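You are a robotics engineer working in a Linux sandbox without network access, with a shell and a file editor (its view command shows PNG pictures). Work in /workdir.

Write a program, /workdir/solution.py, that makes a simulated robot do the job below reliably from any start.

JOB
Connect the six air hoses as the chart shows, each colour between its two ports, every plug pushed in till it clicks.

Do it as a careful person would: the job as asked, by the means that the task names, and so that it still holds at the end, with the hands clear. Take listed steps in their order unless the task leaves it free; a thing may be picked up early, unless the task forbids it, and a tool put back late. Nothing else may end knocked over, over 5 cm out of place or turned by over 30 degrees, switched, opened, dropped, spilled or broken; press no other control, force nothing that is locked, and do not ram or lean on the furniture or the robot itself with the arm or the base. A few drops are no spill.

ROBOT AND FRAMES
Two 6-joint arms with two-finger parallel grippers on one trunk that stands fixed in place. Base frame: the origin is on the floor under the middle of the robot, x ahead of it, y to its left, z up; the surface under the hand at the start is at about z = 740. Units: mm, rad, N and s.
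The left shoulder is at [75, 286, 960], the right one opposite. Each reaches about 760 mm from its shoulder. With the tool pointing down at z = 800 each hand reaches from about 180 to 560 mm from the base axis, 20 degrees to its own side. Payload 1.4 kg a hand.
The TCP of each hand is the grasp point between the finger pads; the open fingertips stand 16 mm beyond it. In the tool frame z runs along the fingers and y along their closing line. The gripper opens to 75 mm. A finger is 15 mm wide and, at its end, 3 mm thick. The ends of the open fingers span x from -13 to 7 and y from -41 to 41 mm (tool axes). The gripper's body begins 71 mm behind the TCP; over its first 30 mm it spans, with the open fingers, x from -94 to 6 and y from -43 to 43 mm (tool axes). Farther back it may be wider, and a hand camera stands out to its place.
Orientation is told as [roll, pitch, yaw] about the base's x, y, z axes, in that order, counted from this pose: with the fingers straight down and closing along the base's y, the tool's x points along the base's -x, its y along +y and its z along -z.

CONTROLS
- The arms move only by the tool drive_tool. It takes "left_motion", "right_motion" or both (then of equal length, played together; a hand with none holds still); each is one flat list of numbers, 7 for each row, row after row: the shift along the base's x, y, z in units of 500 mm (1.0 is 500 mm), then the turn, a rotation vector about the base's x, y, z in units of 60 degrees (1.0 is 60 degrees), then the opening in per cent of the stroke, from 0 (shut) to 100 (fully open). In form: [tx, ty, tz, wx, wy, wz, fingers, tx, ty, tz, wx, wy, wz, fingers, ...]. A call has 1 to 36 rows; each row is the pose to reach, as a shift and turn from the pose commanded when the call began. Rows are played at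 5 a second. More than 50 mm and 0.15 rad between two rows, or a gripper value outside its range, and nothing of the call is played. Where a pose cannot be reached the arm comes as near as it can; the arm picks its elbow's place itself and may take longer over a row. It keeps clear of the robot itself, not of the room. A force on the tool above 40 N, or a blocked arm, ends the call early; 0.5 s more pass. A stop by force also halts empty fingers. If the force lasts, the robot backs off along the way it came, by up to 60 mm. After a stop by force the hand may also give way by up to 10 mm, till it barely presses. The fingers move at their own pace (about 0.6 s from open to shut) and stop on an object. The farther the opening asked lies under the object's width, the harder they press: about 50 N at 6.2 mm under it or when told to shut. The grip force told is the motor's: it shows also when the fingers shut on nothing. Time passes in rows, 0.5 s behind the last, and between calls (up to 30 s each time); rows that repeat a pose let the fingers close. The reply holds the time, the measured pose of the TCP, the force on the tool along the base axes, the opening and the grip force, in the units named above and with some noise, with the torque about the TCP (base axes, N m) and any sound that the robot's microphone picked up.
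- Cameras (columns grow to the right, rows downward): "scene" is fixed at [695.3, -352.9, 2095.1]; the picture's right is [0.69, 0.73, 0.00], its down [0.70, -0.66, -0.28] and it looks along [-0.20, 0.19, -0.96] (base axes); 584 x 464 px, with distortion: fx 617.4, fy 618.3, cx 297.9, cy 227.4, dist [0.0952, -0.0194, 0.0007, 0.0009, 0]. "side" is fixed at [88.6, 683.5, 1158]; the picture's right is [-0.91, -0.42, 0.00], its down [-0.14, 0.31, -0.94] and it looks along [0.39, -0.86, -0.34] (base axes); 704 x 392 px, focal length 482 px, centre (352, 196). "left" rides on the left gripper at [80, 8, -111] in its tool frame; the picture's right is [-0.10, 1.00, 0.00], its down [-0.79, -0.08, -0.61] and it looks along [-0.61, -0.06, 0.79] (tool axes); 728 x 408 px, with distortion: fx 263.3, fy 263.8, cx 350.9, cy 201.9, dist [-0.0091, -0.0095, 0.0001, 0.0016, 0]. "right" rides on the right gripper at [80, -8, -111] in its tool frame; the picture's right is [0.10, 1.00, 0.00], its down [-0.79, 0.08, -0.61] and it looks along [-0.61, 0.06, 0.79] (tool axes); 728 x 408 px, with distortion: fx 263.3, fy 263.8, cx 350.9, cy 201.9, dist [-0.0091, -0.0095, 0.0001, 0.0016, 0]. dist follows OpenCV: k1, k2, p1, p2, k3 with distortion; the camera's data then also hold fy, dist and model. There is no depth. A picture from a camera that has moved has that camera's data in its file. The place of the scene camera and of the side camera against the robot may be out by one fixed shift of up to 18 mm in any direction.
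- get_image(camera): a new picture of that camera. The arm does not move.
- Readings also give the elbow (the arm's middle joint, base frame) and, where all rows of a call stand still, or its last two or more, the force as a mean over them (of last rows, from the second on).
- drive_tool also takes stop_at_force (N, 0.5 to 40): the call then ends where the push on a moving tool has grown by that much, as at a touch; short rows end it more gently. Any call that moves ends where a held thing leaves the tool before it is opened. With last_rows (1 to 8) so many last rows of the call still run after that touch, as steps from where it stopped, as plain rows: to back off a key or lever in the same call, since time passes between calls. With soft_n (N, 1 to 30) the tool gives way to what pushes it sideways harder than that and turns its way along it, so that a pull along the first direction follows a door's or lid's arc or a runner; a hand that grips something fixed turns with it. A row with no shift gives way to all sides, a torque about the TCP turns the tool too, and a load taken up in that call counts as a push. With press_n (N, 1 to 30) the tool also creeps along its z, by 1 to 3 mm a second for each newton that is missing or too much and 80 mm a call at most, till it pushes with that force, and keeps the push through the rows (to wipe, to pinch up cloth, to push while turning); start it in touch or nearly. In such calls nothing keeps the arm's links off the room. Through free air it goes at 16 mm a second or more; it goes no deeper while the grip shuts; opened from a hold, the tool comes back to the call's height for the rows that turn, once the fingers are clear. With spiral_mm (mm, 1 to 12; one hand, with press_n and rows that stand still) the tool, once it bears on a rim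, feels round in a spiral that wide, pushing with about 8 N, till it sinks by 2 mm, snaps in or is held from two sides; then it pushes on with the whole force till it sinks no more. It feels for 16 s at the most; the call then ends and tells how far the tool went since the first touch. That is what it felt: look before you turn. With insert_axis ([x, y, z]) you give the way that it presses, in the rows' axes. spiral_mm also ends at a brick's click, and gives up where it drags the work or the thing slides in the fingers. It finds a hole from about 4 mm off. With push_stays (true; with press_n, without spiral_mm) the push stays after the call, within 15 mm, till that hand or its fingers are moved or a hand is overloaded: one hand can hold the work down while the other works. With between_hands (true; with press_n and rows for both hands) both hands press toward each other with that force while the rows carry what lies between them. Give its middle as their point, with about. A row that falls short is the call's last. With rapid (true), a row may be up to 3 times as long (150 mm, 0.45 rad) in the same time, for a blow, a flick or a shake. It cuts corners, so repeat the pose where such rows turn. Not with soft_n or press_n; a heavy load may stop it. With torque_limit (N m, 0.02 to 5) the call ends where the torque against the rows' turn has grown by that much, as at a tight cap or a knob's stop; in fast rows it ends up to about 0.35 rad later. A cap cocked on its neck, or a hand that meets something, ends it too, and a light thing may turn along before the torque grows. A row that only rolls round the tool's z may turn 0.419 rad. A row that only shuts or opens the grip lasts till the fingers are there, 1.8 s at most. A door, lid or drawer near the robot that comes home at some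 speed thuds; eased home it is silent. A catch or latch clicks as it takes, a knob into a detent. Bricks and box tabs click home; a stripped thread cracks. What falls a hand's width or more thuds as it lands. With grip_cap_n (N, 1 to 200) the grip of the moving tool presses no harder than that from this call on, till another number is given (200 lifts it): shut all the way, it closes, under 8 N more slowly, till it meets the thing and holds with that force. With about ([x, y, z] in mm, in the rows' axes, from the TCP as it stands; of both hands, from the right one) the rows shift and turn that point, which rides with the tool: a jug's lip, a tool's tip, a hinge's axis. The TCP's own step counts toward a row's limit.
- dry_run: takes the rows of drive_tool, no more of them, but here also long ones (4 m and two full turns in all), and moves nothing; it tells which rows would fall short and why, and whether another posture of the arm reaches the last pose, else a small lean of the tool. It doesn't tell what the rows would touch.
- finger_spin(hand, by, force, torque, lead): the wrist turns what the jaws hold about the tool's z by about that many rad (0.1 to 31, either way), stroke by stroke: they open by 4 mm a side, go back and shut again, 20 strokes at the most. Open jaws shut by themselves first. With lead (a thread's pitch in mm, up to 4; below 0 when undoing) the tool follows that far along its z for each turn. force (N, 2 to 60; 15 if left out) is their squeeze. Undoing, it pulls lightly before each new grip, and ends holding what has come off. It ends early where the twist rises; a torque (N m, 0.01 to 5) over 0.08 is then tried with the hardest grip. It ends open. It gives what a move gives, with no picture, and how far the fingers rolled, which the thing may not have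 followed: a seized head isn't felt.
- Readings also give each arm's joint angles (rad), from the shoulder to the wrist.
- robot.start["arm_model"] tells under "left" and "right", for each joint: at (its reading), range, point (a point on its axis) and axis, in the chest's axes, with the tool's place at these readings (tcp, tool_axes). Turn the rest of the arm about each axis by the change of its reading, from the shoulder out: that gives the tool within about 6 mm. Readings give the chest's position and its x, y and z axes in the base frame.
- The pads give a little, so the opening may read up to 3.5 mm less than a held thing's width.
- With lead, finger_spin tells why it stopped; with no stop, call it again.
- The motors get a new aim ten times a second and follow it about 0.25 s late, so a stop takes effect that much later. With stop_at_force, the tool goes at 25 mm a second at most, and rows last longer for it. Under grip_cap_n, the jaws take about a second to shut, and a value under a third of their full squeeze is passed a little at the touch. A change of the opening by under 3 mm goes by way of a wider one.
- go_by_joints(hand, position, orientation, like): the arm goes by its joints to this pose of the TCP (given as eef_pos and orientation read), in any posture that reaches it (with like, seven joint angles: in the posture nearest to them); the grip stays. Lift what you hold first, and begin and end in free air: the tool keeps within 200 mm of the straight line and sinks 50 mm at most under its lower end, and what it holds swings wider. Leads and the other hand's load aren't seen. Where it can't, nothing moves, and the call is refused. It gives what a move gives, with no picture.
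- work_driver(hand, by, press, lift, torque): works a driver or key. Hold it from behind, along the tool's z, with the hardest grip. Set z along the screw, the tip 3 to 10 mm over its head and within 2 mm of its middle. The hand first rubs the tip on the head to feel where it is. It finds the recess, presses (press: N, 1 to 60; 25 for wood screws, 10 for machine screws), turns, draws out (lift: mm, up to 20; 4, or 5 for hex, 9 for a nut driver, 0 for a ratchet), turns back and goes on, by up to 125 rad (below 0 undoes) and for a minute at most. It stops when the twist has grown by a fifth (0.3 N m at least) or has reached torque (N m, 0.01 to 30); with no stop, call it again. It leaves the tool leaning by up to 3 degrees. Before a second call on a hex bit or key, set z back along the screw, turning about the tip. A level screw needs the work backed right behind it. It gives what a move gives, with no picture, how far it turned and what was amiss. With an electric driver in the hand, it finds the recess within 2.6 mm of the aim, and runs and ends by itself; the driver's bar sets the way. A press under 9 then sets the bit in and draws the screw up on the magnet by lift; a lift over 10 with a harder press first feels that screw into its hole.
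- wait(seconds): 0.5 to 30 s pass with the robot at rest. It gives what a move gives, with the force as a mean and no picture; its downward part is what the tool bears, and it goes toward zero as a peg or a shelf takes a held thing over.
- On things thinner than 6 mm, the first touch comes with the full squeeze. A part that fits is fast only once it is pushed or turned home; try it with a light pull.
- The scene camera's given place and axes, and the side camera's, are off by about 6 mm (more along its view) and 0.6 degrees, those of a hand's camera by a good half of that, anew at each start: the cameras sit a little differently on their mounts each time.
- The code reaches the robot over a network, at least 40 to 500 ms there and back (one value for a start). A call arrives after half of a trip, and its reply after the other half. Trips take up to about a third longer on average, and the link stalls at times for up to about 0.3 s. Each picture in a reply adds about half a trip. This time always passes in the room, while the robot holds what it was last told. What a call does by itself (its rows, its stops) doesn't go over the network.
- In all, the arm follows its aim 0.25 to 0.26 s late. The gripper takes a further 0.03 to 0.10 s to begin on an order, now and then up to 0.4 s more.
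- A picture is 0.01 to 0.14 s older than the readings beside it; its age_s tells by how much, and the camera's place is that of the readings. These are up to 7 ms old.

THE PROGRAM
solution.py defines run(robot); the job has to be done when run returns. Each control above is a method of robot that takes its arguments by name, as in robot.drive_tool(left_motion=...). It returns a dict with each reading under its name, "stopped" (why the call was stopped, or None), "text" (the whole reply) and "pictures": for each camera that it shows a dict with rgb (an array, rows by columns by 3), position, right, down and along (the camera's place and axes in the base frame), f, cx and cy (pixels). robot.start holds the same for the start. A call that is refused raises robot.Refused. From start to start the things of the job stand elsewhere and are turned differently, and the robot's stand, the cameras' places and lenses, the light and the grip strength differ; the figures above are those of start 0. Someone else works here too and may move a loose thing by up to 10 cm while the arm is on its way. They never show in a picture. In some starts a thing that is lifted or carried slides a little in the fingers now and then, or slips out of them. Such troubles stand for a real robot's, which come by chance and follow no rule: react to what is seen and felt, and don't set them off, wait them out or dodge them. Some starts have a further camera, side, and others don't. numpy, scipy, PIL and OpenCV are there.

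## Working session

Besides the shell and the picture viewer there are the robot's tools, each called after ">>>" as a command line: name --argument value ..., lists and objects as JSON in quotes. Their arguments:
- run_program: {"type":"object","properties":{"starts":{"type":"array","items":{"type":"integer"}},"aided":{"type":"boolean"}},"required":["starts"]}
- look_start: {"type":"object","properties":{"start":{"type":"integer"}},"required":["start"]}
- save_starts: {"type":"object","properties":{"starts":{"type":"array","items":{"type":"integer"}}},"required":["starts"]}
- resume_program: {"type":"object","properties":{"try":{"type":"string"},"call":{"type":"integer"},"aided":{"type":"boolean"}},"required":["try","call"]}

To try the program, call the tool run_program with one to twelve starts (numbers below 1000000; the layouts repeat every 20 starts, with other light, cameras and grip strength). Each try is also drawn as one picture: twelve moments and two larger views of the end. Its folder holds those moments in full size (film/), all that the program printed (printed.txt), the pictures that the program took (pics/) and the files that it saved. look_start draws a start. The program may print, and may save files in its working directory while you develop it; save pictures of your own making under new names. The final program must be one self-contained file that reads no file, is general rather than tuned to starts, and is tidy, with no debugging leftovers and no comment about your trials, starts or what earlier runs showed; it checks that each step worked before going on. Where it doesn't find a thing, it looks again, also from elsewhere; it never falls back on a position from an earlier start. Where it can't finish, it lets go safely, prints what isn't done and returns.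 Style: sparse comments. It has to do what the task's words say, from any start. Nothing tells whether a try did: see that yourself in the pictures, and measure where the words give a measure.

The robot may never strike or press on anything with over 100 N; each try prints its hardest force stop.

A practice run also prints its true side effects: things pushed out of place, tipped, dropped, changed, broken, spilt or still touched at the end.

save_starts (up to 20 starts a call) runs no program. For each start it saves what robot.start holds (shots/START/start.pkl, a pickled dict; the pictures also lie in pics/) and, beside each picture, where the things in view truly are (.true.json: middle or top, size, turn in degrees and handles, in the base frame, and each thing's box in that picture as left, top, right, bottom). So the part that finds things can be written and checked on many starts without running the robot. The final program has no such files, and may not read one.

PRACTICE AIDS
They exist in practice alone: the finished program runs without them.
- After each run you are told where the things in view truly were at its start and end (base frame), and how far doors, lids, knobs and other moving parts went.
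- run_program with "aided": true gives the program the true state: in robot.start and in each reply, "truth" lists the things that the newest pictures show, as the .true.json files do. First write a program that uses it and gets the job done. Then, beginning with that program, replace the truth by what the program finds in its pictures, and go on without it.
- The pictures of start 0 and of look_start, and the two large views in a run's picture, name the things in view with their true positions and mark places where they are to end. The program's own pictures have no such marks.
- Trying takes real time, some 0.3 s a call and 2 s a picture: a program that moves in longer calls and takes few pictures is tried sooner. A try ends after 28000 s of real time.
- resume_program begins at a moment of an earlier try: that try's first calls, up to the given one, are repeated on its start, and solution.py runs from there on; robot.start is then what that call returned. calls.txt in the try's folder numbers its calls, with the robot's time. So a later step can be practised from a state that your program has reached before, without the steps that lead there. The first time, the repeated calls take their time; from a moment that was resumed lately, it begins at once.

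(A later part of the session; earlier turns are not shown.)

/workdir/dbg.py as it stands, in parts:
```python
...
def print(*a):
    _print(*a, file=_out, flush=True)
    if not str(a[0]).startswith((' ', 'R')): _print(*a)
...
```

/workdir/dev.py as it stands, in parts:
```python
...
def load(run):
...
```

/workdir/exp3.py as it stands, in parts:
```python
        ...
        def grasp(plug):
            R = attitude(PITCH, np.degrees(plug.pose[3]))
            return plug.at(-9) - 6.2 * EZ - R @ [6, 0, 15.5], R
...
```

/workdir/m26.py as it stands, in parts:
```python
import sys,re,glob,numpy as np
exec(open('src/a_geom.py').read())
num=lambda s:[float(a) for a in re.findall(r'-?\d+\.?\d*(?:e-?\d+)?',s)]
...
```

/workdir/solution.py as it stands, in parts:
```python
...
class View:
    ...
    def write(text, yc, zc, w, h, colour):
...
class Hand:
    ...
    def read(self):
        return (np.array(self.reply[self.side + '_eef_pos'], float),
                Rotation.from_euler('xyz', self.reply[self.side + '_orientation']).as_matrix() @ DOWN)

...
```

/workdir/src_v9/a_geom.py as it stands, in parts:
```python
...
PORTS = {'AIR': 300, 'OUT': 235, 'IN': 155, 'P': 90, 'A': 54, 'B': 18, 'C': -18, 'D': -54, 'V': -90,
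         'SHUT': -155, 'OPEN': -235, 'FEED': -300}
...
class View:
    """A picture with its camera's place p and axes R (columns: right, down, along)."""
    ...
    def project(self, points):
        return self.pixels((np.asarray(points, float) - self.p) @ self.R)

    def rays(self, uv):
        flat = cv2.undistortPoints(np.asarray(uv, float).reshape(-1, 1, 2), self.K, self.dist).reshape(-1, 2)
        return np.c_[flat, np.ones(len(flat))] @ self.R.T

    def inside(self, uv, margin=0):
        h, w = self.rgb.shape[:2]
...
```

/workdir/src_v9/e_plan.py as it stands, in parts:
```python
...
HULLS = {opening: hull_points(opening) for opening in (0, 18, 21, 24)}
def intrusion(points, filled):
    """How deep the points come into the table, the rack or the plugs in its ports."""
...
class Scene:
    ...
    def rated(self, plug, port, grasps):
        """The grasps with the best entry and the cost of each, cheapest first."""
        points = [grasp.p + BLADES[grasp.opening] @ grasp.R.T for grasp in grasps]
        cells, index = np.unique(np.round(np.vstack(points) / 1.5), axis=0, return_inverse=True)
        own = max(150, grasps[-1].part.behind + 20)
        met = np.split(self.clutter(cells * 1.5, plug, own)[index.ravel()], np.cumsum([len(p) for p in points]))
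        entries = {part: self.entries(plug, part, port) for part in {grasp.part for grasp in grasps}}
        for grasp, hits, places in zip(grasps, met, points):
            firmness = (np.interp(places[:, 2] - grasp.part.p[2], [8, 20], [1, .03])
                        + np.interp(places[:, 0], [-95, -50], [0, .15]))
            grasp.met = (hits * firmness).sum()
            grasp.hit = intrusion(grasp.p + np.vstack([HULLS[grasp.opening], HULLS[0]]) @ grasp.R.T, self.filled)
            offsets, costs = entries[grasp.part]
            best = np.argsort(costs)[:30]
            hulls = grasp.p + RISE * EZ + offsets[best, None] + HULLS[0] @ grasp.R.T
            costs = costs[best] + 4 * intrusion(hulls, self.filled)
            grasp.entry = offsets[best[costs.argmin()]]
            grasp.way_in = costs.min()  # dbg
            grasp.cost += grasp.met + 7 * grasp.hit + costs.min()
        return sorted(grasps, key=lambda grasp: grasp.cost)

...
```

```bash
cd /workdir && python - <<'E'
import re
p='src/e_plan.py'; s=open(p).read()
s=s.replace("""            grasp.met = (hits * firmness).sum()
            grasp.hit = intrusion(grasp.p + np.vstack([HULLS[grasp.opening], HULLS[0]]) @ grasp.R.T, self.filled)
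""","""            depth = intrusion(grasp.p + np.vstack([HULLS[grasp.opening], HULLS[0]]) @ grasp.R.T, self.filled)
""")
s=s.replace("""            grasp.way_in = costs.min()  # dbg
            grasp.cost += grasp.met + 7 * grasp.hit + costs.min()
""","""            grasp.met, grasp.hit, grasp.way_in = (hits * firmness).sum(), depth, costs.min()  # dbg
            grasp.cost += (hits * firmness).sum() + 7 * depth + costs.min()
""")
open(p,'w').write(s)
E
cp -r src src_v10
cat src/*.py | grep -v '# dbg$' > solution.py && cp solution.py final_v10.py && python - <<'E'
import ast, builtins, symtable
src=open('/workdir/solution.py').read()
t=ast.parse(src)
import solution
# undefined globals
def walk(tab):
    for s in tab.get_symbols():
        if s.is_global() and s.is_referenced() and not hasattr(solution,s.get_name()) and not hasattr(builtins,s.get_name()):
            print('undefined',tab.get_name(),s.get_name())
        if tab.get_type()=='function' and s.is_local() and s.is_assigned() and not s.is_referenced() and s.get_name()!='_':
            print('unused?',tab.get_name(),s.get_name())
    for c in tab.get_children(): walk(c)
walk(symtable.symtable(src,'s','exec'))
import re,collections
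names=collections.Counter(re.findall(r'[A-Za-z_]\w*',src))
for n in ast.walk(t):
    if isinstance(n,(ast.FunctionDef,ast.ClassDef)) and names[n.name]<2: print('unused def',n.name)
for n in t.body:
    if isinstance(n,ast.Assign):
        for x in ast.walk(n.targets[0]):
            if isinstance(x,ast.Name) and names[x.id]<2: print('unused const',x.id)
stored=set(n.attr for n in ast.walk(t) if isinstance(n,ast.Attribute) and isinstance(n.ctx,ast.Store))
loaded=set(n.attr for n in ast.walk(t) if isinstance(n,ast.Attribute) and isinstance(n.ctx,ast.Load))
print('attrs never read',stored-loaded)
print(max(map(len,src.splitlines())))
E
```

```text
undefined top ports
undefined top port
undefined top other
undefined top opening
unused? bareness y
unused? bareness z
unused? bareness lean
unused? bareness hidden
unused? locate prior
unused? locate gain
unused? blade_points x
unused? hull_points half
unused? intrusion stub
unused? survey side
unused? inspect views
unused? locate_hoses colour
unused? locate_hoses ways
unused? locate_hoses poses
unused? genexpr k
unused? options taken
unused? insert hole
unused def run
unused def rays
attrs never read set()
130
```

```bash
cd /workdir && python - <<'E'
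p='src/a_geom.py'; s=open(p).read()
old="""    def rays(self, uv):
        flat = cv2.undistortPoints(np.asarray(uv, float).reshape(-1, 1, 2), self.K, self.dist).reshape(-1, 2)
        return np.c_[flat, np.ones(len(flat))] @ self.R.T

"""
assert old in s
open(p,'w').write(s.replace(old,''))
E
grep -n 'rays' src/*.py; rm -rf src_v10; cp -r src src_v10
cat src/*.py | grep -v '# dbg$' > solution.py && cp solution.py final_v10.py && python -c "import solution; print('ok')" && grep -n '#' solution.py; grep -n 'print' solution.py; grep -n '\.marks' solution.py
```

```text
src/c_sight.py:63:    return np.stack(np.broadcast_arrays(np.cos(yaw) * np.cos(tilt), np.sin(yaw) * np.cos(tilt), np.sin(tilt)), -1)
src/e_plan.py:48:    return np.stack(np.broadcast_arrays(x, PORTS[port] + way * aside, RADIUS, yaw, 0), -1)
ok
584:        # rack origin, joint offsets, sag, camera seat (shift, turn) and the slack of the present pose
1404:            print('A step broke off:', fault)
1416:                print('The %s hand cannot find the rack.' % hand.side)
1446:                print('Not done: no %s plug is in port %s.' % (colour, port))
1448:                print('Not done: the %s plug in port %s is not fully home.' % (colour, port))
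148:        self.marks = []
151:            self.marks.append((port, y, z, w, h, {1: patch[::4, ::4].copy(), 2: patch[::2, ::2].copy()}))
155:        return [m for m in self.marks if m[0] not in self.filled]
159:        _, yc, zc, w, h, patch = next(mark for mark in self.marks if mark[0] == port)
261:                view.marks = points[good], seen[good], weights[good]
263:        view.p, view.R, view.marks = p0, R0, None
```

```bash
cd /workdir && python - <<'E'
p='src/b_rack.py'; s=open(p).read()
a="                view.marks = points[good], seen[good], weights[good]\n"
assert a in s
s=s.replace(a,a[:-1]+"  # dbg\n")
b="        view.p, view.R, view.marks = p0, R0, None\n"
assert b in s
s=s.replace(b,"        view.p, view.R = p0, R0\n        view.marks = None  # dbg\n")
open(p,'w').write(s)
E
rm -rf src_v10; cp -r src src_v10
cat src/*.py | grep -v '# dbg$' > solution.py && cp solution.py final_v10.py && python -c "import solution; print('ok')" && grep -n 'view.marks' solution.py; grep -no 'view\.[a-z_]* *[,=][^=]' solution.py | head -0; wc solution.py; cat ends.py; cat fl.py
```

```text
ok
 1447  9976 75451 solution.py
from dev import *
ims=[]
for run in sys.argv[1:]:
    V=load(run)
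    for i in (-7,-2) :
        v=V[i]; im=up(v); im=np.clip(im*165/np.percentile(im,85),0,255).astype(np.uint8)[80:330, 164:564].copy()
        cv2.putText(im,run,(4,244),0,.5,(0,255,0),1); ims.append(im)
save('a',tile(ims,4))
import sys,re
# print the log of one attempt: run, end time of the attempt
run=sys.argv[1]; L=open(f'runs/{run}/debug.txt').read().split('\n')
for t in sys.argv[2].split(','):
    e=[i for i,l in enumerate(L) if l.startswith('R ') and 't=%s '%t in l+' '][0]
    s=max([i for i in range(e) if L[i].startswith('R ')]+[0])
    full=len(sys.argv)>3
    for l in L[s+1:e+1]:
        if full or not l.startswith('  '): print(l[:230])
        elif 'stopped' in l or 'heard' in l or 'left the' in l: print('   ',l[2:30],l[l.index(' w '):][:200])
    print('   looks',[int(m[1]) for l in L[s+1:e] for m in [re.match(r'  look (\d+)',l)] if m])
```

>>> run_program --starts '[200,201,202,203,204,205,206,207,208,209]'

```text
start 200: the program ran to its end; ended at 877 s after 575 calls; force stops 0; side effects: none; picture: runs/031_start200/film.png
truly, at the start (base frame, mm): red air hose middle [322.0, 211.0, 744.0]; red hose plug middle [418.0, 152.0, 747.0], turned -104.0 degrees; red hose plug middle [434.0, 220.0, 747.0], turned -104.0 degrees; blue air hose middle [301.0, 8.0, 745.0]; blue hose plug middle [398.0, -40.0, 759.0], turned -95.0 degrees; blue hose plug middle [415.0, 42.0, 747.0], turned -89.0 degrees; black air hose middle [391.0, -68.0, 749.0]; black hose plug middle [484.0, -34.0, 749.0], turned 96.0 degrees; black hose plug middle [471.0, -1.0, 747.0], turned 141.0 degrees; blue air hose middle [359.0, -74.0, 747.0]; blue hose plug middle [463.0, -109.0, 747.0], turned -127.0 degrees; blue hose plug middle [432.0, -156.0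, 747.0], turned -120.0 degrees; black air hose middle [293.0, -281.0, 744.0]; black hose plug middle [393.0, -232.0, 747.0], turned -80.0 degrees; black hose plug middle [402.0, -285.0, 747.0], turned -75.0 degrees; yellow air hose middle [282.0, -355.0, 745.0]
truly, at the end (base frame, mm): red air hose middle [440.0, 96.0, 773.0]; red hose plug middle [534.0, -10.0, 785.0], turned -91.0 degrees; red hose plug middle [534.0, 200.0, 785.0], turned -89.0 degrees; blue air hose middle [435.0, 45.0, 768.0]; blue hose plug middle [534.0, -45.0, 785.0], turned -92.0 degrees; blue hose plug middle [534.0, 134.0, 785.0], turned -88.0 degrees; black air hose middle [486.0, -52.0, 771.0]; black hose plug middle [534.0, 54.0, 785.0], turned 92.0 degrees; black hose plug middle [534.0, -82.0, 786.0], turned -92.0 degrees; blue air hose middle [459.0, -206.0, 774.0]; blue hose plug middle [534.0, -118.0, 784.0], turned -91.0 degrees; blue hose plug middle [533.0, -333.0, 785.0], turned -96.0 degrees; black air hose middle [434.0, -183.0, 776.0]; black hose plug middle [534.0, -154.0, 785.0], turned -91.0 degrees; black hose plug middle [534.0, -255.0, 785.0], turned -90.0 degrees; yellow air hose middle [442.0, -295.0, 767.0]

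start 201: the program ran to its end; ended at 979 s after 614 calls; force stops 0; side effects: none; picture: runs/031_start201/film.png
truly, at the start (base frame, mm): red air hose middle [393.0, 273.0, 744.0]; red hose plug middle [497.0, 231.0, 747.0], turned -94.0 degrees; red hose plug middle [502.0, 301.0, 747.0], turned -94.0 degrees; blue air hose middle [304.0, 109.0, 744.0]; blue hose plug middle [415.0, 89.0, 747.0], turned -82.0 degrees; blue hose plug middle [405.0, 159.0, 747.0], turned -82.0 degrees; black air hose middle [348.0, -68.0, 744.0]; black hose plug middle [455.0, -82.0, 747.0], turned -80.0 degrees; black hose plug middle [453.0, -38.0, 747.0], turned -91.0 degrees; blue air hose middle [400.0, -24.0, 749.0]; blue hose plug middle [488.0, -72.0, 747.0], turned 74.0 degrees; blue hose plug middle [461.0, -106.0, 759.0], turned 26.0 degrees; black air hose middle [344.0, -232.0, 746.0]; black hose plug middle [439.0, -174.0, 747.0], turned -76.0 degrees; black hose plug middle [454.0, -228.0, 748.0], turned -71.0 degrees; yellow air hose middle [409.0, -284.0, 750.0]
truly, at the end (base frame, mm): red air hose middle [439.0, 145.0, 776.0]; red hose plug middle [534.0, 40.0, 785.0], turned -91.0 degrees; red hose plug middle [534.0, 250.0, 785.0], turned -89.0 degrees; blue air hose middle [435.0, 96.0, 770.0]; blue hose plug middle [534.0, 4.0, 785.0], turned -91.0 degrees; blue hose plug middle [534.0, 185.0, 785.0], turned -89.0 degrees; black air hose middle [431.0, 37.0, 770.0]; black hose plug middle [534.0, -32.0, 785.0], turned -90.0 degrees; black hose plug middle [534.0, 105.0, 785.0], turned -90.0 degrees; blue air hose middle [442.0, -176.0, 769.0]; blue hose plug middle [534.0, -284.0, 785.0], turned 88.0 degrees; blue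 hose plug middle [534.0, -68.0, 785.0], turned 91.0 degrees; black air hose middle [430.0, -156.0, 764.0]; black hose plug middle [534.0, -104.0, 785.0], turned -90.0 degrees; black hose plug middle [534.0, -205.0, 784.0], turned -89.0 degrees; yellow air hose middle [446.0, -250.0, 786.0]

start 202: the program ran to its end; ended at 623 s after 445 calls; force stops 0; side effects: none; picture: runs/031_start202/film.png
truly, at the start (base frame, mm): red air hose middle [302.0, 236.0, 747.0]; red hose plug middle [389.0, 166.0, 753.0], turned -112.0 degrees; red hose plug middle [409.0, 219.0, 748.0], turned -117.0 degrees; blue air hose middle [391.0, 239.0, 744.0]; blue hose plug middle [500.0, 209.0, 747.0], turned -87.0 degrees; blue hose plug middle [495.0, 280.0, 747.0], turned -89.0 degrees; black air hose middle [378.0, 127.0, 744.0]; black hose plug middle [468.0, 61.0, 747.0], turned -108.0 degrees; black hose plug middle [490.0, 127.0, 747.0], turned -108.0 degrees; blue air hose middle [347.0, -27.0, 744.0]; blue hose plug middle [457.0, -6.0, 747.0], turned -98.0 degrees; blue hose plug middle [448.0, -76.0, 747.0], turned -98.0 degrees; black air hose middle [390.0, -148.0, 744.0]; black hose plug middle [498.0, -120.0, 747.0], turned -94.0 degrees; black hose plug middle [494.0, -189.0, 747.0], turned -94.0 degrees; yellow air hose middle [298.0, -273.0, 744.0]
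truly, at the end (base frame, mm): red air hose middle [439.0, 193.0, 772.0]; red hose plug middle [534.0, 90.0, 785.0], turned -91.0 degrees; red hose plug middle [533.0, 299.0, 785.0], turned -87.0 degrees; blue air hose middle [435.0, 147.0, 770.0]; blue hose plug middle [534.0, 55.0, 785.0], turned -92.0 degrees; blue hose plug middle [534.0, 235.0, 785.0], turned -89.0 degrees; black air hose middle [432.0, 88.0, 766.0]; black hose plug middle [534.0, 18.0, 785.0], turned -91.0 degrees; black hose plug middle [534.0, 155.0, 785.0], turned -90.0 degrees; blue air hose middle [441.0, -125.0, 773.0]; blue hose plug middle [534.0, -18.0, 785.0], turned -89.0 degrees; blue hose plug middle [534.0, -235.0, 785.0], turned -91.0 degrees; black air hose middle [429.0, -107.0, 769.0]; black hose plug middle [534.0, -54.0, 785.0], turned -89.0 degrees; black hose plug middle [534.0, -155.0, 785.0], turned -90.0 degrees; yellow air hose middle [439.0, -195.0, 776.0]

start 203: the program ran to its end; ended at 477 s after 391 calls; force stops 0; side effects: none; picture: runs/031_start203/film.png
truly, at the start (base frame, mm): red air hose middle [302.0, 180.0, 744.0]; red hose plug middle [416.0, 192.0, 747.0], turned -68.0 degrees; red hose plug middle [383.0, 254.0, 747.0], turned -68.0 degrees; blue air hose middle [304.0, 61.0, 744.0]; blue hose plug middle [409.0, 34.0, 747.0], turned -85.0 degrees; blue hose plug middle [411.0, 103.0, 747.0], turned -85.0 degrees; black air hose middle [304.0, -39.0, 744.0]; black hose plug middle [411.0, -71.0, 747.0], turned -88.0 degrees; black hose plug middle [409.0, -1.0, 747.0], turned -88.0 degrees; blue air hose middle [287.0, -178.0, 744.0]; blue hose plug middle [396.0, -151.0, 747.0], turned -94.0 degrees; blue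 hose plug middle [391.0, -220.0, 747.0], turned -94.0 degrees; black air hose middle [263.0, -276.0, 744.0]; black hose plug middle [374.0, -258.0, 747.0], turned -99.0 degrees; black hose plug middle [363.0, -327.0, 747.0], turned -99.0 degrees; yellow air hose middle [332.0, -424.0, 744.0]
truly, at the end (base frame, mm): red air hose middle [389.0, 96.0, 775.0]; red hose plug middle [484.0, -10.0, 785.0], turned -91.0 degrees; red hose plug middle [484.0, 200.0, 785.0], turned -89.0 degrees; blue air hose middle [385.0, 46.0, 771.0]; blue hose plug middle [484.0, -46.0, 785.0], turned -91.0 degrees; blue hose plug middle [484.0, 135.0, 785.0], turned -89.0 degrees; black air hose middle [382.0, -14.0, 769.0]; black hose plug middle [484.0, -82.0, 785.0], turned -90.0 degrees; black hose plug middle [484.0, 55.0, 785.0], turned -90.0 degrees; blue air hose middle [391.0, -225.0, 769.0]; blue hose plug middle [484.0, -118.0, 785.0], turned -89.0 degrees; blue hose plug middle [484.0, -334.0, 785.0], turned -92.0 degrees; black air hose middle [380.0, -206.0, 766.0]; black hose plug middle [484.0, -154.0, 785.0], turned -90.0 degrees; black hose plug middle [484.0, -255.0, 785.0], turned -90.0 degrees; yellow air hose middle [389.0, -295.0, 774.0]

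start 204: the program ran to its end; ended at 551 s after 479 calls; force stops 0; side effects: none; picture: runs/031_start204/film.png
truly, at the start (base frame, mm): red air hose middle [334.0, 248.0, 744.0]; red hose plug middle [444.0, 226.0, 747.0], turned -83.0 degrees; red hose plug middle [436.0, 295.0, 747.0], turned -83.0 degrees; blue air hose middle [337.0, 127.0, 744.0]; blue hose plug middle [444.0, 96.0, 747.0], turned -88.0 degrees; blue hose plug middle [442.0, 166.0, 747.0], turned -88.0 degrees; black air hose middle [306.0, -6.0, 744.0]; black hose plug middle [415.0, -32.0, 747.0], turned -86.0 degrees; black hose plug middle [410.0, 37.0, 747.0], turned -86.0 degrees; blue air hose middle [342.0, -115.0, 744.0]; blue hose plug middle [451.0, -87.0, 747.0], turned -94.0 degrees; blue hose plug middle [447.0, -156.0, 747.0], turned -94.0 degrees; black air hose middle [297.0, -203.0, 744.0]; black hose plug middle [409.0, -196.0, 747.0], turned -105.0 degrees; black hose plug middle [391.0, -264.0, 747.0], turned -105.0 degrees; yellow air hose middle [333.0, -332.0, 744.0]
truly, at the end (base frame, mm): red air hose middle [389.0, 145.0, 774.0]; red hose plug middle [484.0, 40.0, 785.0], turned -91.0 degrees; red hose plug middle [484.0, 249.0, 784.0], turned -89.0 degrees; blue air hose middle [385.0, 95.0, 770.0]; blue hose plug middle [484.0, 4.0, 785.0], turned -91.0 degrees; blue hose plug middle [484.0, 185.0, 785.0], turned -89.0 degrees; black air hose middle [382.0, 36.0, 768.0]; black hose plug middle [484.0, -32.0, 785.0], turned -90.0 degrees; black hose plug middle [484.0, 105.0, 785.0], turned -90.0 degrees; blue air hose middle [391.0, -175.0, 771.0]; blue hose plug middle [484.0, -68.0, 785.0], turned -89.0 degrees; blue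 hose plug middle [484.0, -284.0, 785.0], turned -92.0 degrees; black air hose middle [380.0, -156.0, 768.0]; black hose plug middle [484.0, -104.0, 785.0], turned -90.0 degrees; black hose plug middle [484.0, -205.0, 785.0], turned -90.0 degrees; yellow air hose middle [389.0, -244.0, 775.0]

start 205: the program ran to its end; ended at 535 s after 386 calls; force stops 0; side effects: none; picture: runs/031_start205/film.png
truly, at the start (base frame, mm): red air hose middle [362.0, 365.0, 744.0]; red hose plug middle [464.0, 319.0, 747.0], turned -96.0 degrees; red hose plug middle [471.0, 389.0, 747.0], turned -96.0 degrees; blue air hose middle [309.0, 222.0, 744.0]; blue hose plug middle [421.0, 213.0, 747.0], turned -76.0 degrees; blue hose plug middle [404.0, 281.0, 747.0], turned -76.0 degrees; black air hose middle [324.0, 101.0, 744.0]; black hose plug middle [431.0, 69.0, 747.0], turned -89.0 degrees; black hose plug middle [429.0, 139.0, 747.0], turned -89.0 degrees; blue air hose middle [335.0, -37.0, 744.0]; blue hose plug middle [431.0, 17.0, 747.0], turned -76.0 degrees; blue hose plug middle [448.0, -51.0, 747.0], turned -76.0 degrees; black air hose middle [283.0, -160.0, 744.0]; black hose plug middle [363.0, -80.0, 747.0], turned -63.0 degrees; black hose plug middle [394.0, -142.0, 747.0], turned -63.0 degrees; yellow air hose middle [359.0, -275.0, 744.0]
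truly, at the end (base frame, mm): red air hose middle [439.0, 245.0, 775.0]; red hose plug middle [534.0, 140.0, 785.0], turned -91.0 degrees; red hose plug middle [534.0, 350.0, 785.0], turned -89.0 degrees; blue air hose middle [435.0, 195.0, 771.0]; blue hose plug middle [534.0, 104.0, 785.0], turned -91.0 degrees; blue hose plug middle [534.0, 284.0, 785.0], turned -88.0 degrees; black air hose middle [432.0, 136.0, 768.0]; black hose plug middle [534.0, 68.0, 785.0], turned -90.0 degrees; black hose plug middle [534.0, 205.0, 785.0], turned -90.0 degrees; blue air hose middle [441.0, -72.0, 769.0]; blue hose plug middle [534.0, 32.0, 785.0], turned -89.0 degrees; blue hose plug middle [534.0, -184.0, 785.0], turned -92.0 degrees; black air hose middle [429.0, -55.0, 770.0]; black hose plug middle [534.0, -4.0, 785.0], turned -90.0 degrees; black hose plug middle [534.0, -105.0, 785.0], turned -90.0 degrees; yellow air hose middle [439.0, -145.0, 774.0]

start 206: the program ran to its end; ended at 602 s after 427 calls; force stops 0; side effects: none; picture: runs/031_start206/film.png
truly, at the start (base frame, mm): red air hose middle [367.0, 385.0, 744.0]; red hose plug middle [476.0, 356.0, 747.0], turned -87.0 degrees; red hose plug middle [472.0, 426.0, 747.0], turned -87.0 degrees; blue air hose middle [293.0, 224.0, 744.0]; blue hose plug middle [393.0, 173.0, 747.0], turned -99.0 degrees; blue hose plug middle [403.0, 242.0, 747.0], turned -99.0 degrees; black air hose middle [341.0, 137.0, 744.0]; black hose plug middle [416.0, 65.0, 747.0], turned -126.0 degrees; black hose plug middle [457.0, 122.0, 747.0], turned -126.0 degrees; blue air hose middle [381.0, 48.0, 746.0]; blue hose plug middle [490.0, 54.0, 747.0], turned -103.0 degrees; blue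 hose plug middle [474.0, -14.0, 747.0], turned -103.0 degrees; black air hose middle [325.0, -145.0, 744.0]; black hose plug middle [431.0, -110.0, 747.0], turned -90.0 degrees; black hose plug middle [432.0, -180.0, 747.0], turned -90.0 degrees; yellow air hose middle [320.0, -279.0, 744.0]
truly, at the end (base frame, mm): red air hose middle [439.0, 245.0, 774.0]; red hose plug middle [534.0, 140.0, 785.0], turned -91.0 degrees; red hose plug middle [534.0, 350.0, 785.0], turned -89.0 degrees; blue air hose middle [437.0, 196.0, 764.0]; blue hose plug middle [534.0, 104.0, 785.0], turned -90.0 degrees; blue hose plug middle [534.0, 285.0, 785.0], turned -89.0 degrees; black air hose middle [435.0, 121.0, 767.0]; black hose plug middle [534.0, 68.0, 785.0], turned -90.0 degrees; black hose plug middle [534.0, 205.0, 785.0], turned -89.0 degrees; blue air hose middle [440.0, -74.0, 772.0]; blue hose plug middle [534.0, 32.0, 785.0], turned -89.0 degrees; blue hose plug middle [534.0, -184.0, 785.0], turned -92.0 degrees; black air hose middle [430.0, -57.0, 768.0]; black hose plug middle [534.0, -4.0, 785.0], turned -89.0 degrees; black hose plug middle [534.0, -105.0, 785.0], turned -90.0 degrees; yellow air hose middle [439.0, -144.0, 775.0]

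start 207: the program ran to its end; ended at 803 s after 470 calls; force stops 0; side effects: none; picture: runs/031_start207/film.png
truly, at the start (base frame, mm): red air hose middle [260.0, 194.0, 743.0]; red hose plug middle [356.0, 234.0, 747.0], turned 97.0 degrees; red hose plug middle [362.0, 215.0, 747.0], turned 118.0 degrees; blue air hose middle [376.0, 206.0, 744.0]; blue hose plug middle [466.0, 138.0, 747.0], turned -109.0 degrees; blue hose plug middle [489.0, 205.0, 747.0], turned -109.0 degrees; black air hose middle [352.0, 56.0, 744.0]; black hose plug middle [442.0, -15.0, 747.0], turned -111.0 degrees; black hose plug middle [462.0, 51.0, 747.0], turned -111.0 degrees; blue air hose middle [354.0, -75.0, 744.0]; blue hose plug middle [465.0, -59.0, 747.0], turned -100.0 degrees; blue hose plug middle [453.0, -128.0, 747.0], turned -100.0 degrees; black air hose middle [337.0, -248.0, 744.0]; black hose plug middle [444.0, -212.0, 747.0], turned -89.0 degrees; black hose plug middle [444.0, -282.0, 747.0], turned -89.0 degrees; yellow air hose middle [393.0, -394.0, 744.0]
truly, at the end (base frame, mm): red air hose middle [439.0, 144.0, 779.0]; red hose plug middle [534.0, 250.0, 785.0], turned 91.0 degrees; red hose plug middle [534.0, 40.0, 785.0], turned 89.0 degrees; blue air hose middle [435.0, 95.0, 771.0]; blue hose plug middle [534.0, 4.0, 785.0], turned -91.0 degrees; blue hose plug middle [534.0, 185.0, 785.0], turned -89.0 degrees; black air hose middle [432.0, 36.0, 768.0]; black hose plug middle [534.0, -32.0, 785.0], turned -90.0 degrees; black hose plug middle [534.0, 105.0, 785.0], turned -90.0 degrees; blue air hose middle [441.0, -174.0, 770.0]; blue hose plug middle [534.0, -68.0, 785.0], turned -89.0 degrees;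 blue hose plug middle [534.0, -284.0, 784.0], turned -92.0 degrees; black air hose middle [430.0, -156.0, 767.0]; black hose plug middle [534.0, -104.0, 785.0], turned -90.0 degrees; black hose plug middle [534.0, -205.0, 785.0], turned -90.0 degrees; yellow air hose middle [439.0, -245.0, 774.0]

start 208: the program ran to its end; ended at 564 s after 453 calls; force stops 0; side effects: none; picture: runs/031_start208/film.png
truly, at the start (base frame, mm): red air hose middle [274.0, 349.0, 743.0]; red hose plug middle [372.0, 294.0, 747.0], turned -101.0 degrees; red hose plug middle [385.0, 363.0, 747.0], turned -101.0 degrees; blue air hose middle [272.0, 225.0, 746.0]; blue hose plug middle [378.0, 206.0, 748.0], turned -82.0 degrees; blue hose plug middle [377.0, 244.0, 747.0], turned -98.0 degrees; black air hose middle [370.0, 193.0, 744.0]; black hose plug middle [477.0, 162.0, 747.0], turned -87.0 degrees; black hose plug middle [476.0, 233.0, 747.0], turned -88.0 degrees; blue air hose middle [332.0, 68.0, 744.0]; blue hose plug middle [444.0, 71.0, 747.0], turned -107.0 degrees; blue hose plug middle [424.0, 4.0, 747.0], turned -107.0 degrees; black air hose middle [316.0, -81.0, 744.0]; black hose plug middle [423.0, -48.0, 747.0], turned -91.0 degrees; black hose plug middle [422.0, -118.0, 747.0], turned -91.0 degrees; yellow air hose middle [328.0, -202.0, 744.0]
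truly, at the end (base frame, mm): red air hose middle [439.0, 296.0, 775.0]; red hose plug middle [534.0, 190.0, 785.0], turned -91.0 degrees; red hose plug middle [534.0, 400.0, 785.0], turned -89.0 degrees; blue air hose middle [435.0, 246.0, 771.0]; blue hose plug middle [533.0, 155.0, 785.0], turned -92.0 degrees; blue hose plug middle [534.0, 335.0, 785.0], turned -89.0 degrees; black air hose middle [432.0, 188.0, 766.0]; black hose plug middle [534.0, 119.0, 784.0], turned -91.0 degrees; black hose plug middle [534.0, 255.0, 785.0], turned -90.0 degrees; blue air hose middle [441.0, -27.0, 771.0]; blue hose plug middle [534.0, 81.0, 785.0], turned -87.0 degrees; blue hose plug middle [534.0, -135.0, 785.0], turned -91.0 degrees; black air hose middle [430.0, -6.0, 767.0]; black hose plug middle [534.0, 46.0, 785.0], turned -90.0 degrees; black hose plug middle [534.0, -55.0, 785.0], turned -90.0 degrees; yellow air hose middle [439.0, -94.0, 775.0]

start 209: the program ran to its end; ended at 504 s after 406 calls; force stops 0; side effects: none; picture: runs/031_start209/film.png
truly, at the start (base frame, mm): red air hose middle [272.0, 281.0, 744.0]; red hose plug middle [364.0, 218.0, 747.0], turned -106.0 degrees; red hose plug middle [383.0, 285.0, 747.0], turned -106.0 degrees; blue air hose middle [296.0, 172.0, 744.0]; blue hose plug middle [379.0, 97.0, 747.0], turned -114.0 degrees; blue hose plug middle [408.0, 160.0, 747.0], turned -114.0 degrees; black air hose middle [306.0, -40.0, 744.0]; black hose plug middle [417.0, -25.0, 747.0], turned -65.0 degrees; black hose plug middle [386.0, 37.0, 747.0], turned -64.0 degrees; blue air hose middle [301.0, -136.0, 744.0]; blue hose plug middle [400.0, -81.0, 747.0], turned -79.0 degrees;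 blue hose plug middle [412.0, -150.0, 747.0], turned -80.0 degrees; black air hose middle [271.0, -248.0, 744.0]; black hose plug middle [374.0, -203.0, 747.0], turned -84.0 degrees; black hose plug middle [381.0, -273.0, 747.0], turned -84.0 degrees; yellow air hose middle [298.0, -399.0, 744.0]
truly, at the end (base frame, mm): red air hose middle [389.0, 145.0, 775.0]; red hose plug middle [484.0, 40.0, 785.0], turned -91.0 degrees; red hose plug middle [484.0, 250.0, 785.0], turned -89.0 degrees; blue air hose middle [385.0, 95.0, 771.0]; blue hose plug middle [484.0, 4.0, 785.0], turned -91.0 degrees; blue hose plug middle [484.0, 185.0, 785.0], turned -89.0 degrees; black air hose middle [382.0, 36.0, 769.0]; black hose plug middle [484.0, -32.0, 785.0], turned -90.0 degrees; black hose plug middle [484.0, 105.0, 785.0], turned -90.0 degrees; blue air hose middle [391.0, -176.0, 771.0]; blue hose plug middle [484.0, -68.0, 785.0], turned -89.0 degrees; blue hose plug middle [484.0, -284.0, 785.0], turned -92.0 degrees; black air hose middle [380.0, -156.0, 767.0]; black hose plug middle [484.0, -104.0, 785.0], turned -89.0 degrees; black hose plug middle [484.0, -205.0, 785.0], turned -90.0 degrees; yellow air hose middle [389.0, -245.0, 775.0]
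```

```bash
cd /workdir; for s in 200 201 202 203 204 205 206 207 208 209; do echo "== $s: $(cat runs/031_start$s/printed.txt | head -5)"; done; ls runs/031_start200 runs/031_start200/film; ls runs/031_start200/pics | tail -4; python -c "
from PIL import Image
print(Image.open('runs/031_start200/film.png').size)"
```

```text
== 200: 
== 201: 
== 202: 
== 203: 
== 204: 
== 205: 
== 206: 
== 207: 
== 208: 
== 209: 
runs/031_start200:
calls.txt
film
film.png
pics
printed.txt
solution.py

runs/031_start200/film:
00_0s.png
01_34s.png
02_71s.png
03_107s.png
04_147s.png
05_210s.png
06_269s.png
07_372s.png
08_521s.png
09_681s.png
10_758s.png
11_877s.png
625_left.json
625_left.png
627_left.json
627_left.png
(1280, 1000)
```

View /workdir/runs/031_start200/film.png

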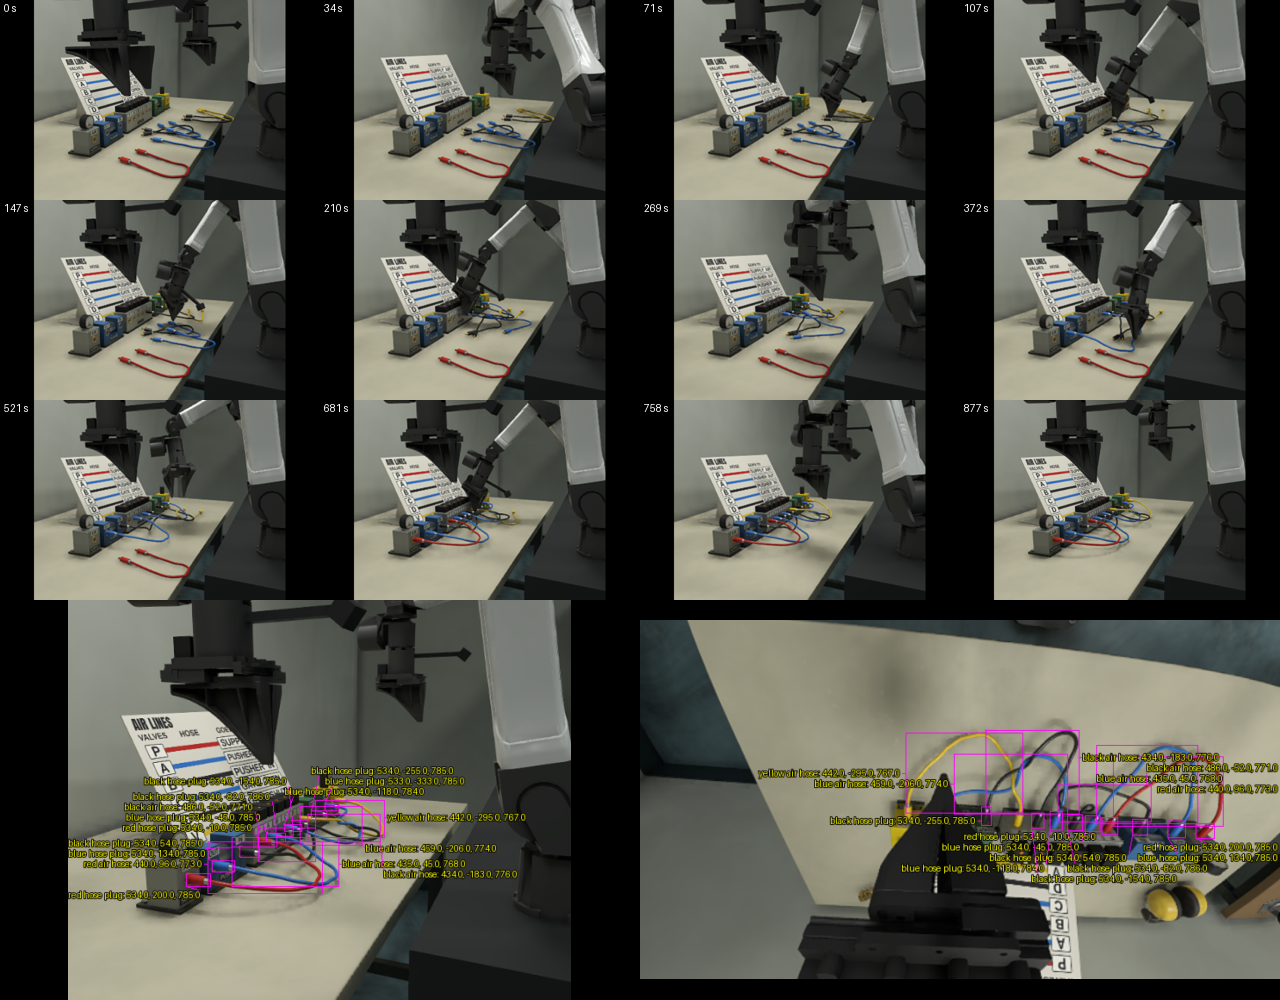

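```bash
cd /workdir && cat runs/031_start200/pics/627_left.json | head -c 900; echo; cat > yel.py <<'E'
import sys, glob, json, cv2, numpy as np
from final_v10 import *
batch=sys.argv[1]; racks=json.loads(sys.argv[2])
ims=[]
for s,(rx,ry) in racks.items():
    fs=sorted(glob.glob(f'runs/{batch}_start{s}/pics/*.json'), key=lambda f:int(f.split('/')[-1].split('_')[0]))
    fs=[f for f in fs if 'left' in f.split('/')[-1] or 'right' in f.split('/')[-1]]
    views=[]
    for f in fs[-16:]:
        d=json.load(open(f)); d['rgb']=cv2.imread(f[:-5]+'.png')[...,::-1]
        views.append(View(d))
    for port in ('V','FEED'):
        P=np.array([rx,ry+PORTS[port],785.])
        v=min(views,key=lambda v: abs(abs(v.p[1]-P[1])-70)+.3*abs(v.p[0]-P[0]))
        u,w=v.project(P)
        im=cv2.getRectSubPix(v.rgb,(130,110),(float(u),float(w)))
        im=np.clip(im*200/np.percentile(im,95),0,255).astype(np.uint8)
        im=cv2.resize(im,None,fx=2.4,fy=2.4,interpolation=cv2.INTER_CUBIC)
        cv2.putText(im,f'{s} {port}',(4,16),0,.55,(0,255,0),2); ims.append(im)
while len(ims)%4: ims.append(ims[0]*0)
cv2.imwrite('v/a.png',np.vstack([np.hstack(ims[k:k+4]) for k in range(0,len(ims),4)])[...,::-1])
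E
python yel.py 031 '{"200":[534,-100],"201":[534,-50],"202":[534,0],"203":[484,-100],"204":[484,-50],"205":[534,50],"206":[534,50],"207":[534,-50],"208":[534,100],"209":[484,-50]}'
```

```text
{"position": [280.9, -15.7, 1012.8], "right": [0.0889, 0.9952, -0.0414], "down": [0.7841, -0.0443, 0.619], "along": [0.6142, -0.0874, -0.7843], "f": 263.3, "cx": 350.9, "cy": 201.9, "fy": 263.8, "dist": [-0.0091, -0.0095, 0.0001, 0.0016, 0], "model": "radial", "age_s": 0.031}
```

View /workdir/v/a.png

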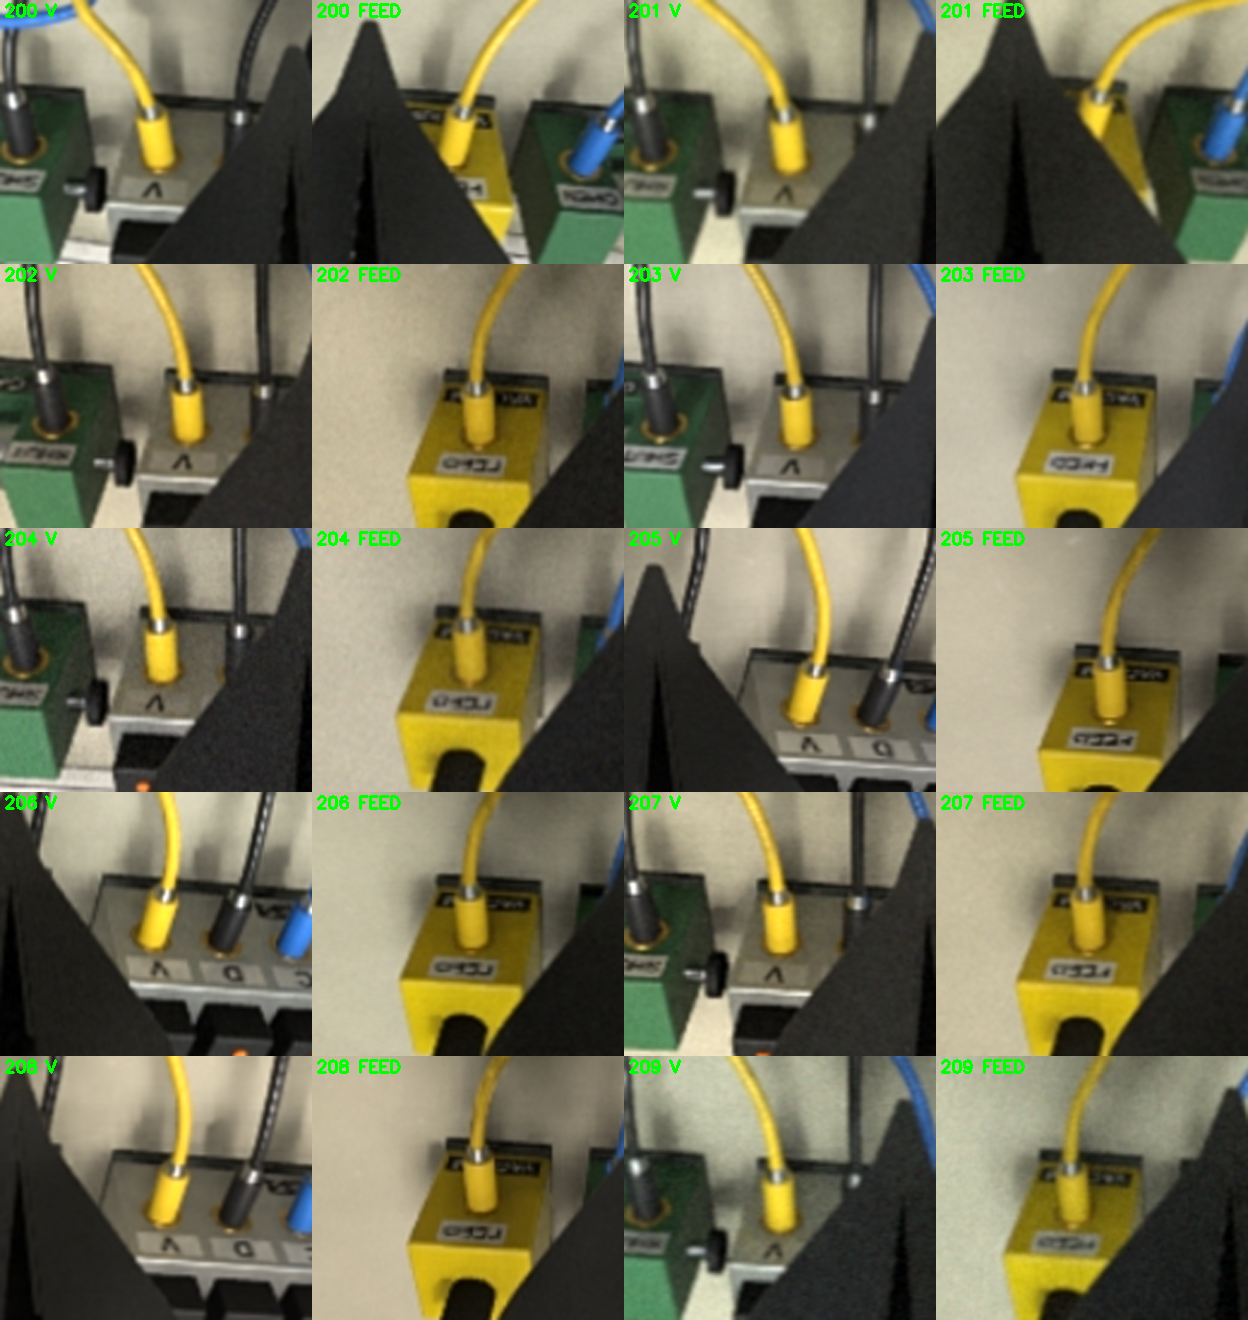

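```bash
cd /workdir && head -c 1500 runs/031_start200/calls.txt; echo; grep -ci 'snap' runs/031_start20*/calls.txt; cmp solution.py final_v10.py && echo same
```

```text
1 1.8 s drive_tool
2 2.9 s drive_tool
3 5.1 s drive_tool
4 5.4 s get_image
5 8.9 s drive_tool
6 9.2 s get_image
7 10.9 s drive_tool
8 11.2 s get_image
9 12.7 s drive_tool
10 13.0 s get_image
11 14.7 s drive_tool
12 15.0 s get_image
13 16.8 s drive_tool
14 17.1 s get_image
15 18.7 s drive_tool
16 19.0 s get_image
17 21.0 s drive_tool
18 23.3 s drive_tool
19 23.6 s get_image
20 26.3 s drive_tool
21 26.6 s get_image
22 28.3 s drive_tool
23 28.6 s get_image
24 30.3 s drive_tool
25 30.6 s get_image
26 32.3 s drive_tool
27 32.5 s get_image
28 34.4 s drive_tool
29 34.7 s get_image
30 36.3 s drive_tool
31 36.6 s get_image
32 52.1 s drive_tool
33 53.6 s drive_tool
34 53.9 s get_image
35 55.5 s drive_tool
36 55.8 s get_image
37 57.6 s drive_tool
38 57.9 s get_image
39 59.6 s drive_tool
40 59.9 s get_image
41 65.2 s drive_tool
42 65.5 s get_image
43 67.3 s drive_tool
44 68.7 s drive_tool
45 69.0 s get_image
46 70.8 s drive_tool
47 71.8 s drive_tool
48 73.2 s drive_tool
49 76.3 s drive_tool
50 76.6 s get_image
51 78.0 s drive_tool
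52 79.2 s drive_tool
53 79.5 s get_image
54 82.9 s drive_tool
55 85.7 s drive_tool
56 87.5 s drive_tool
57 88.9 s drive_tool
58 90.7 s drive_tool
59 92.0 s drive_tool
60 93.7 s drive_tool
61 93.9 s get_image
62 95.6 s drive_tool
63 95.9 s get_image
64 97.7 s drive_tool
65 98.0 s get_image
66 99.7 s drive_tool
67 99.9 s get_image
68 104.5 s drive_tool
69 104.8 s get_image
70 106.6 s drive_tool
71 108.0 s drive_tool
72 108.3 s get_image
73 109.9 s drive_tool
74 1
runs/031_start200/calls.txt:0
runs/031_start201/calls.txt:0
runs/031_start202/calls.txt:0
runs/031_start203/calls.txt:0
runs/031_start204/calls.txt:0
runs/031_start205/calls.txt:0
runs/031_start206/calls.txt:0
runs/031_start207/calls.txt:0
runs/031_start208/calls.txt:0
runs/031_start209/calls.txt:0
same
```

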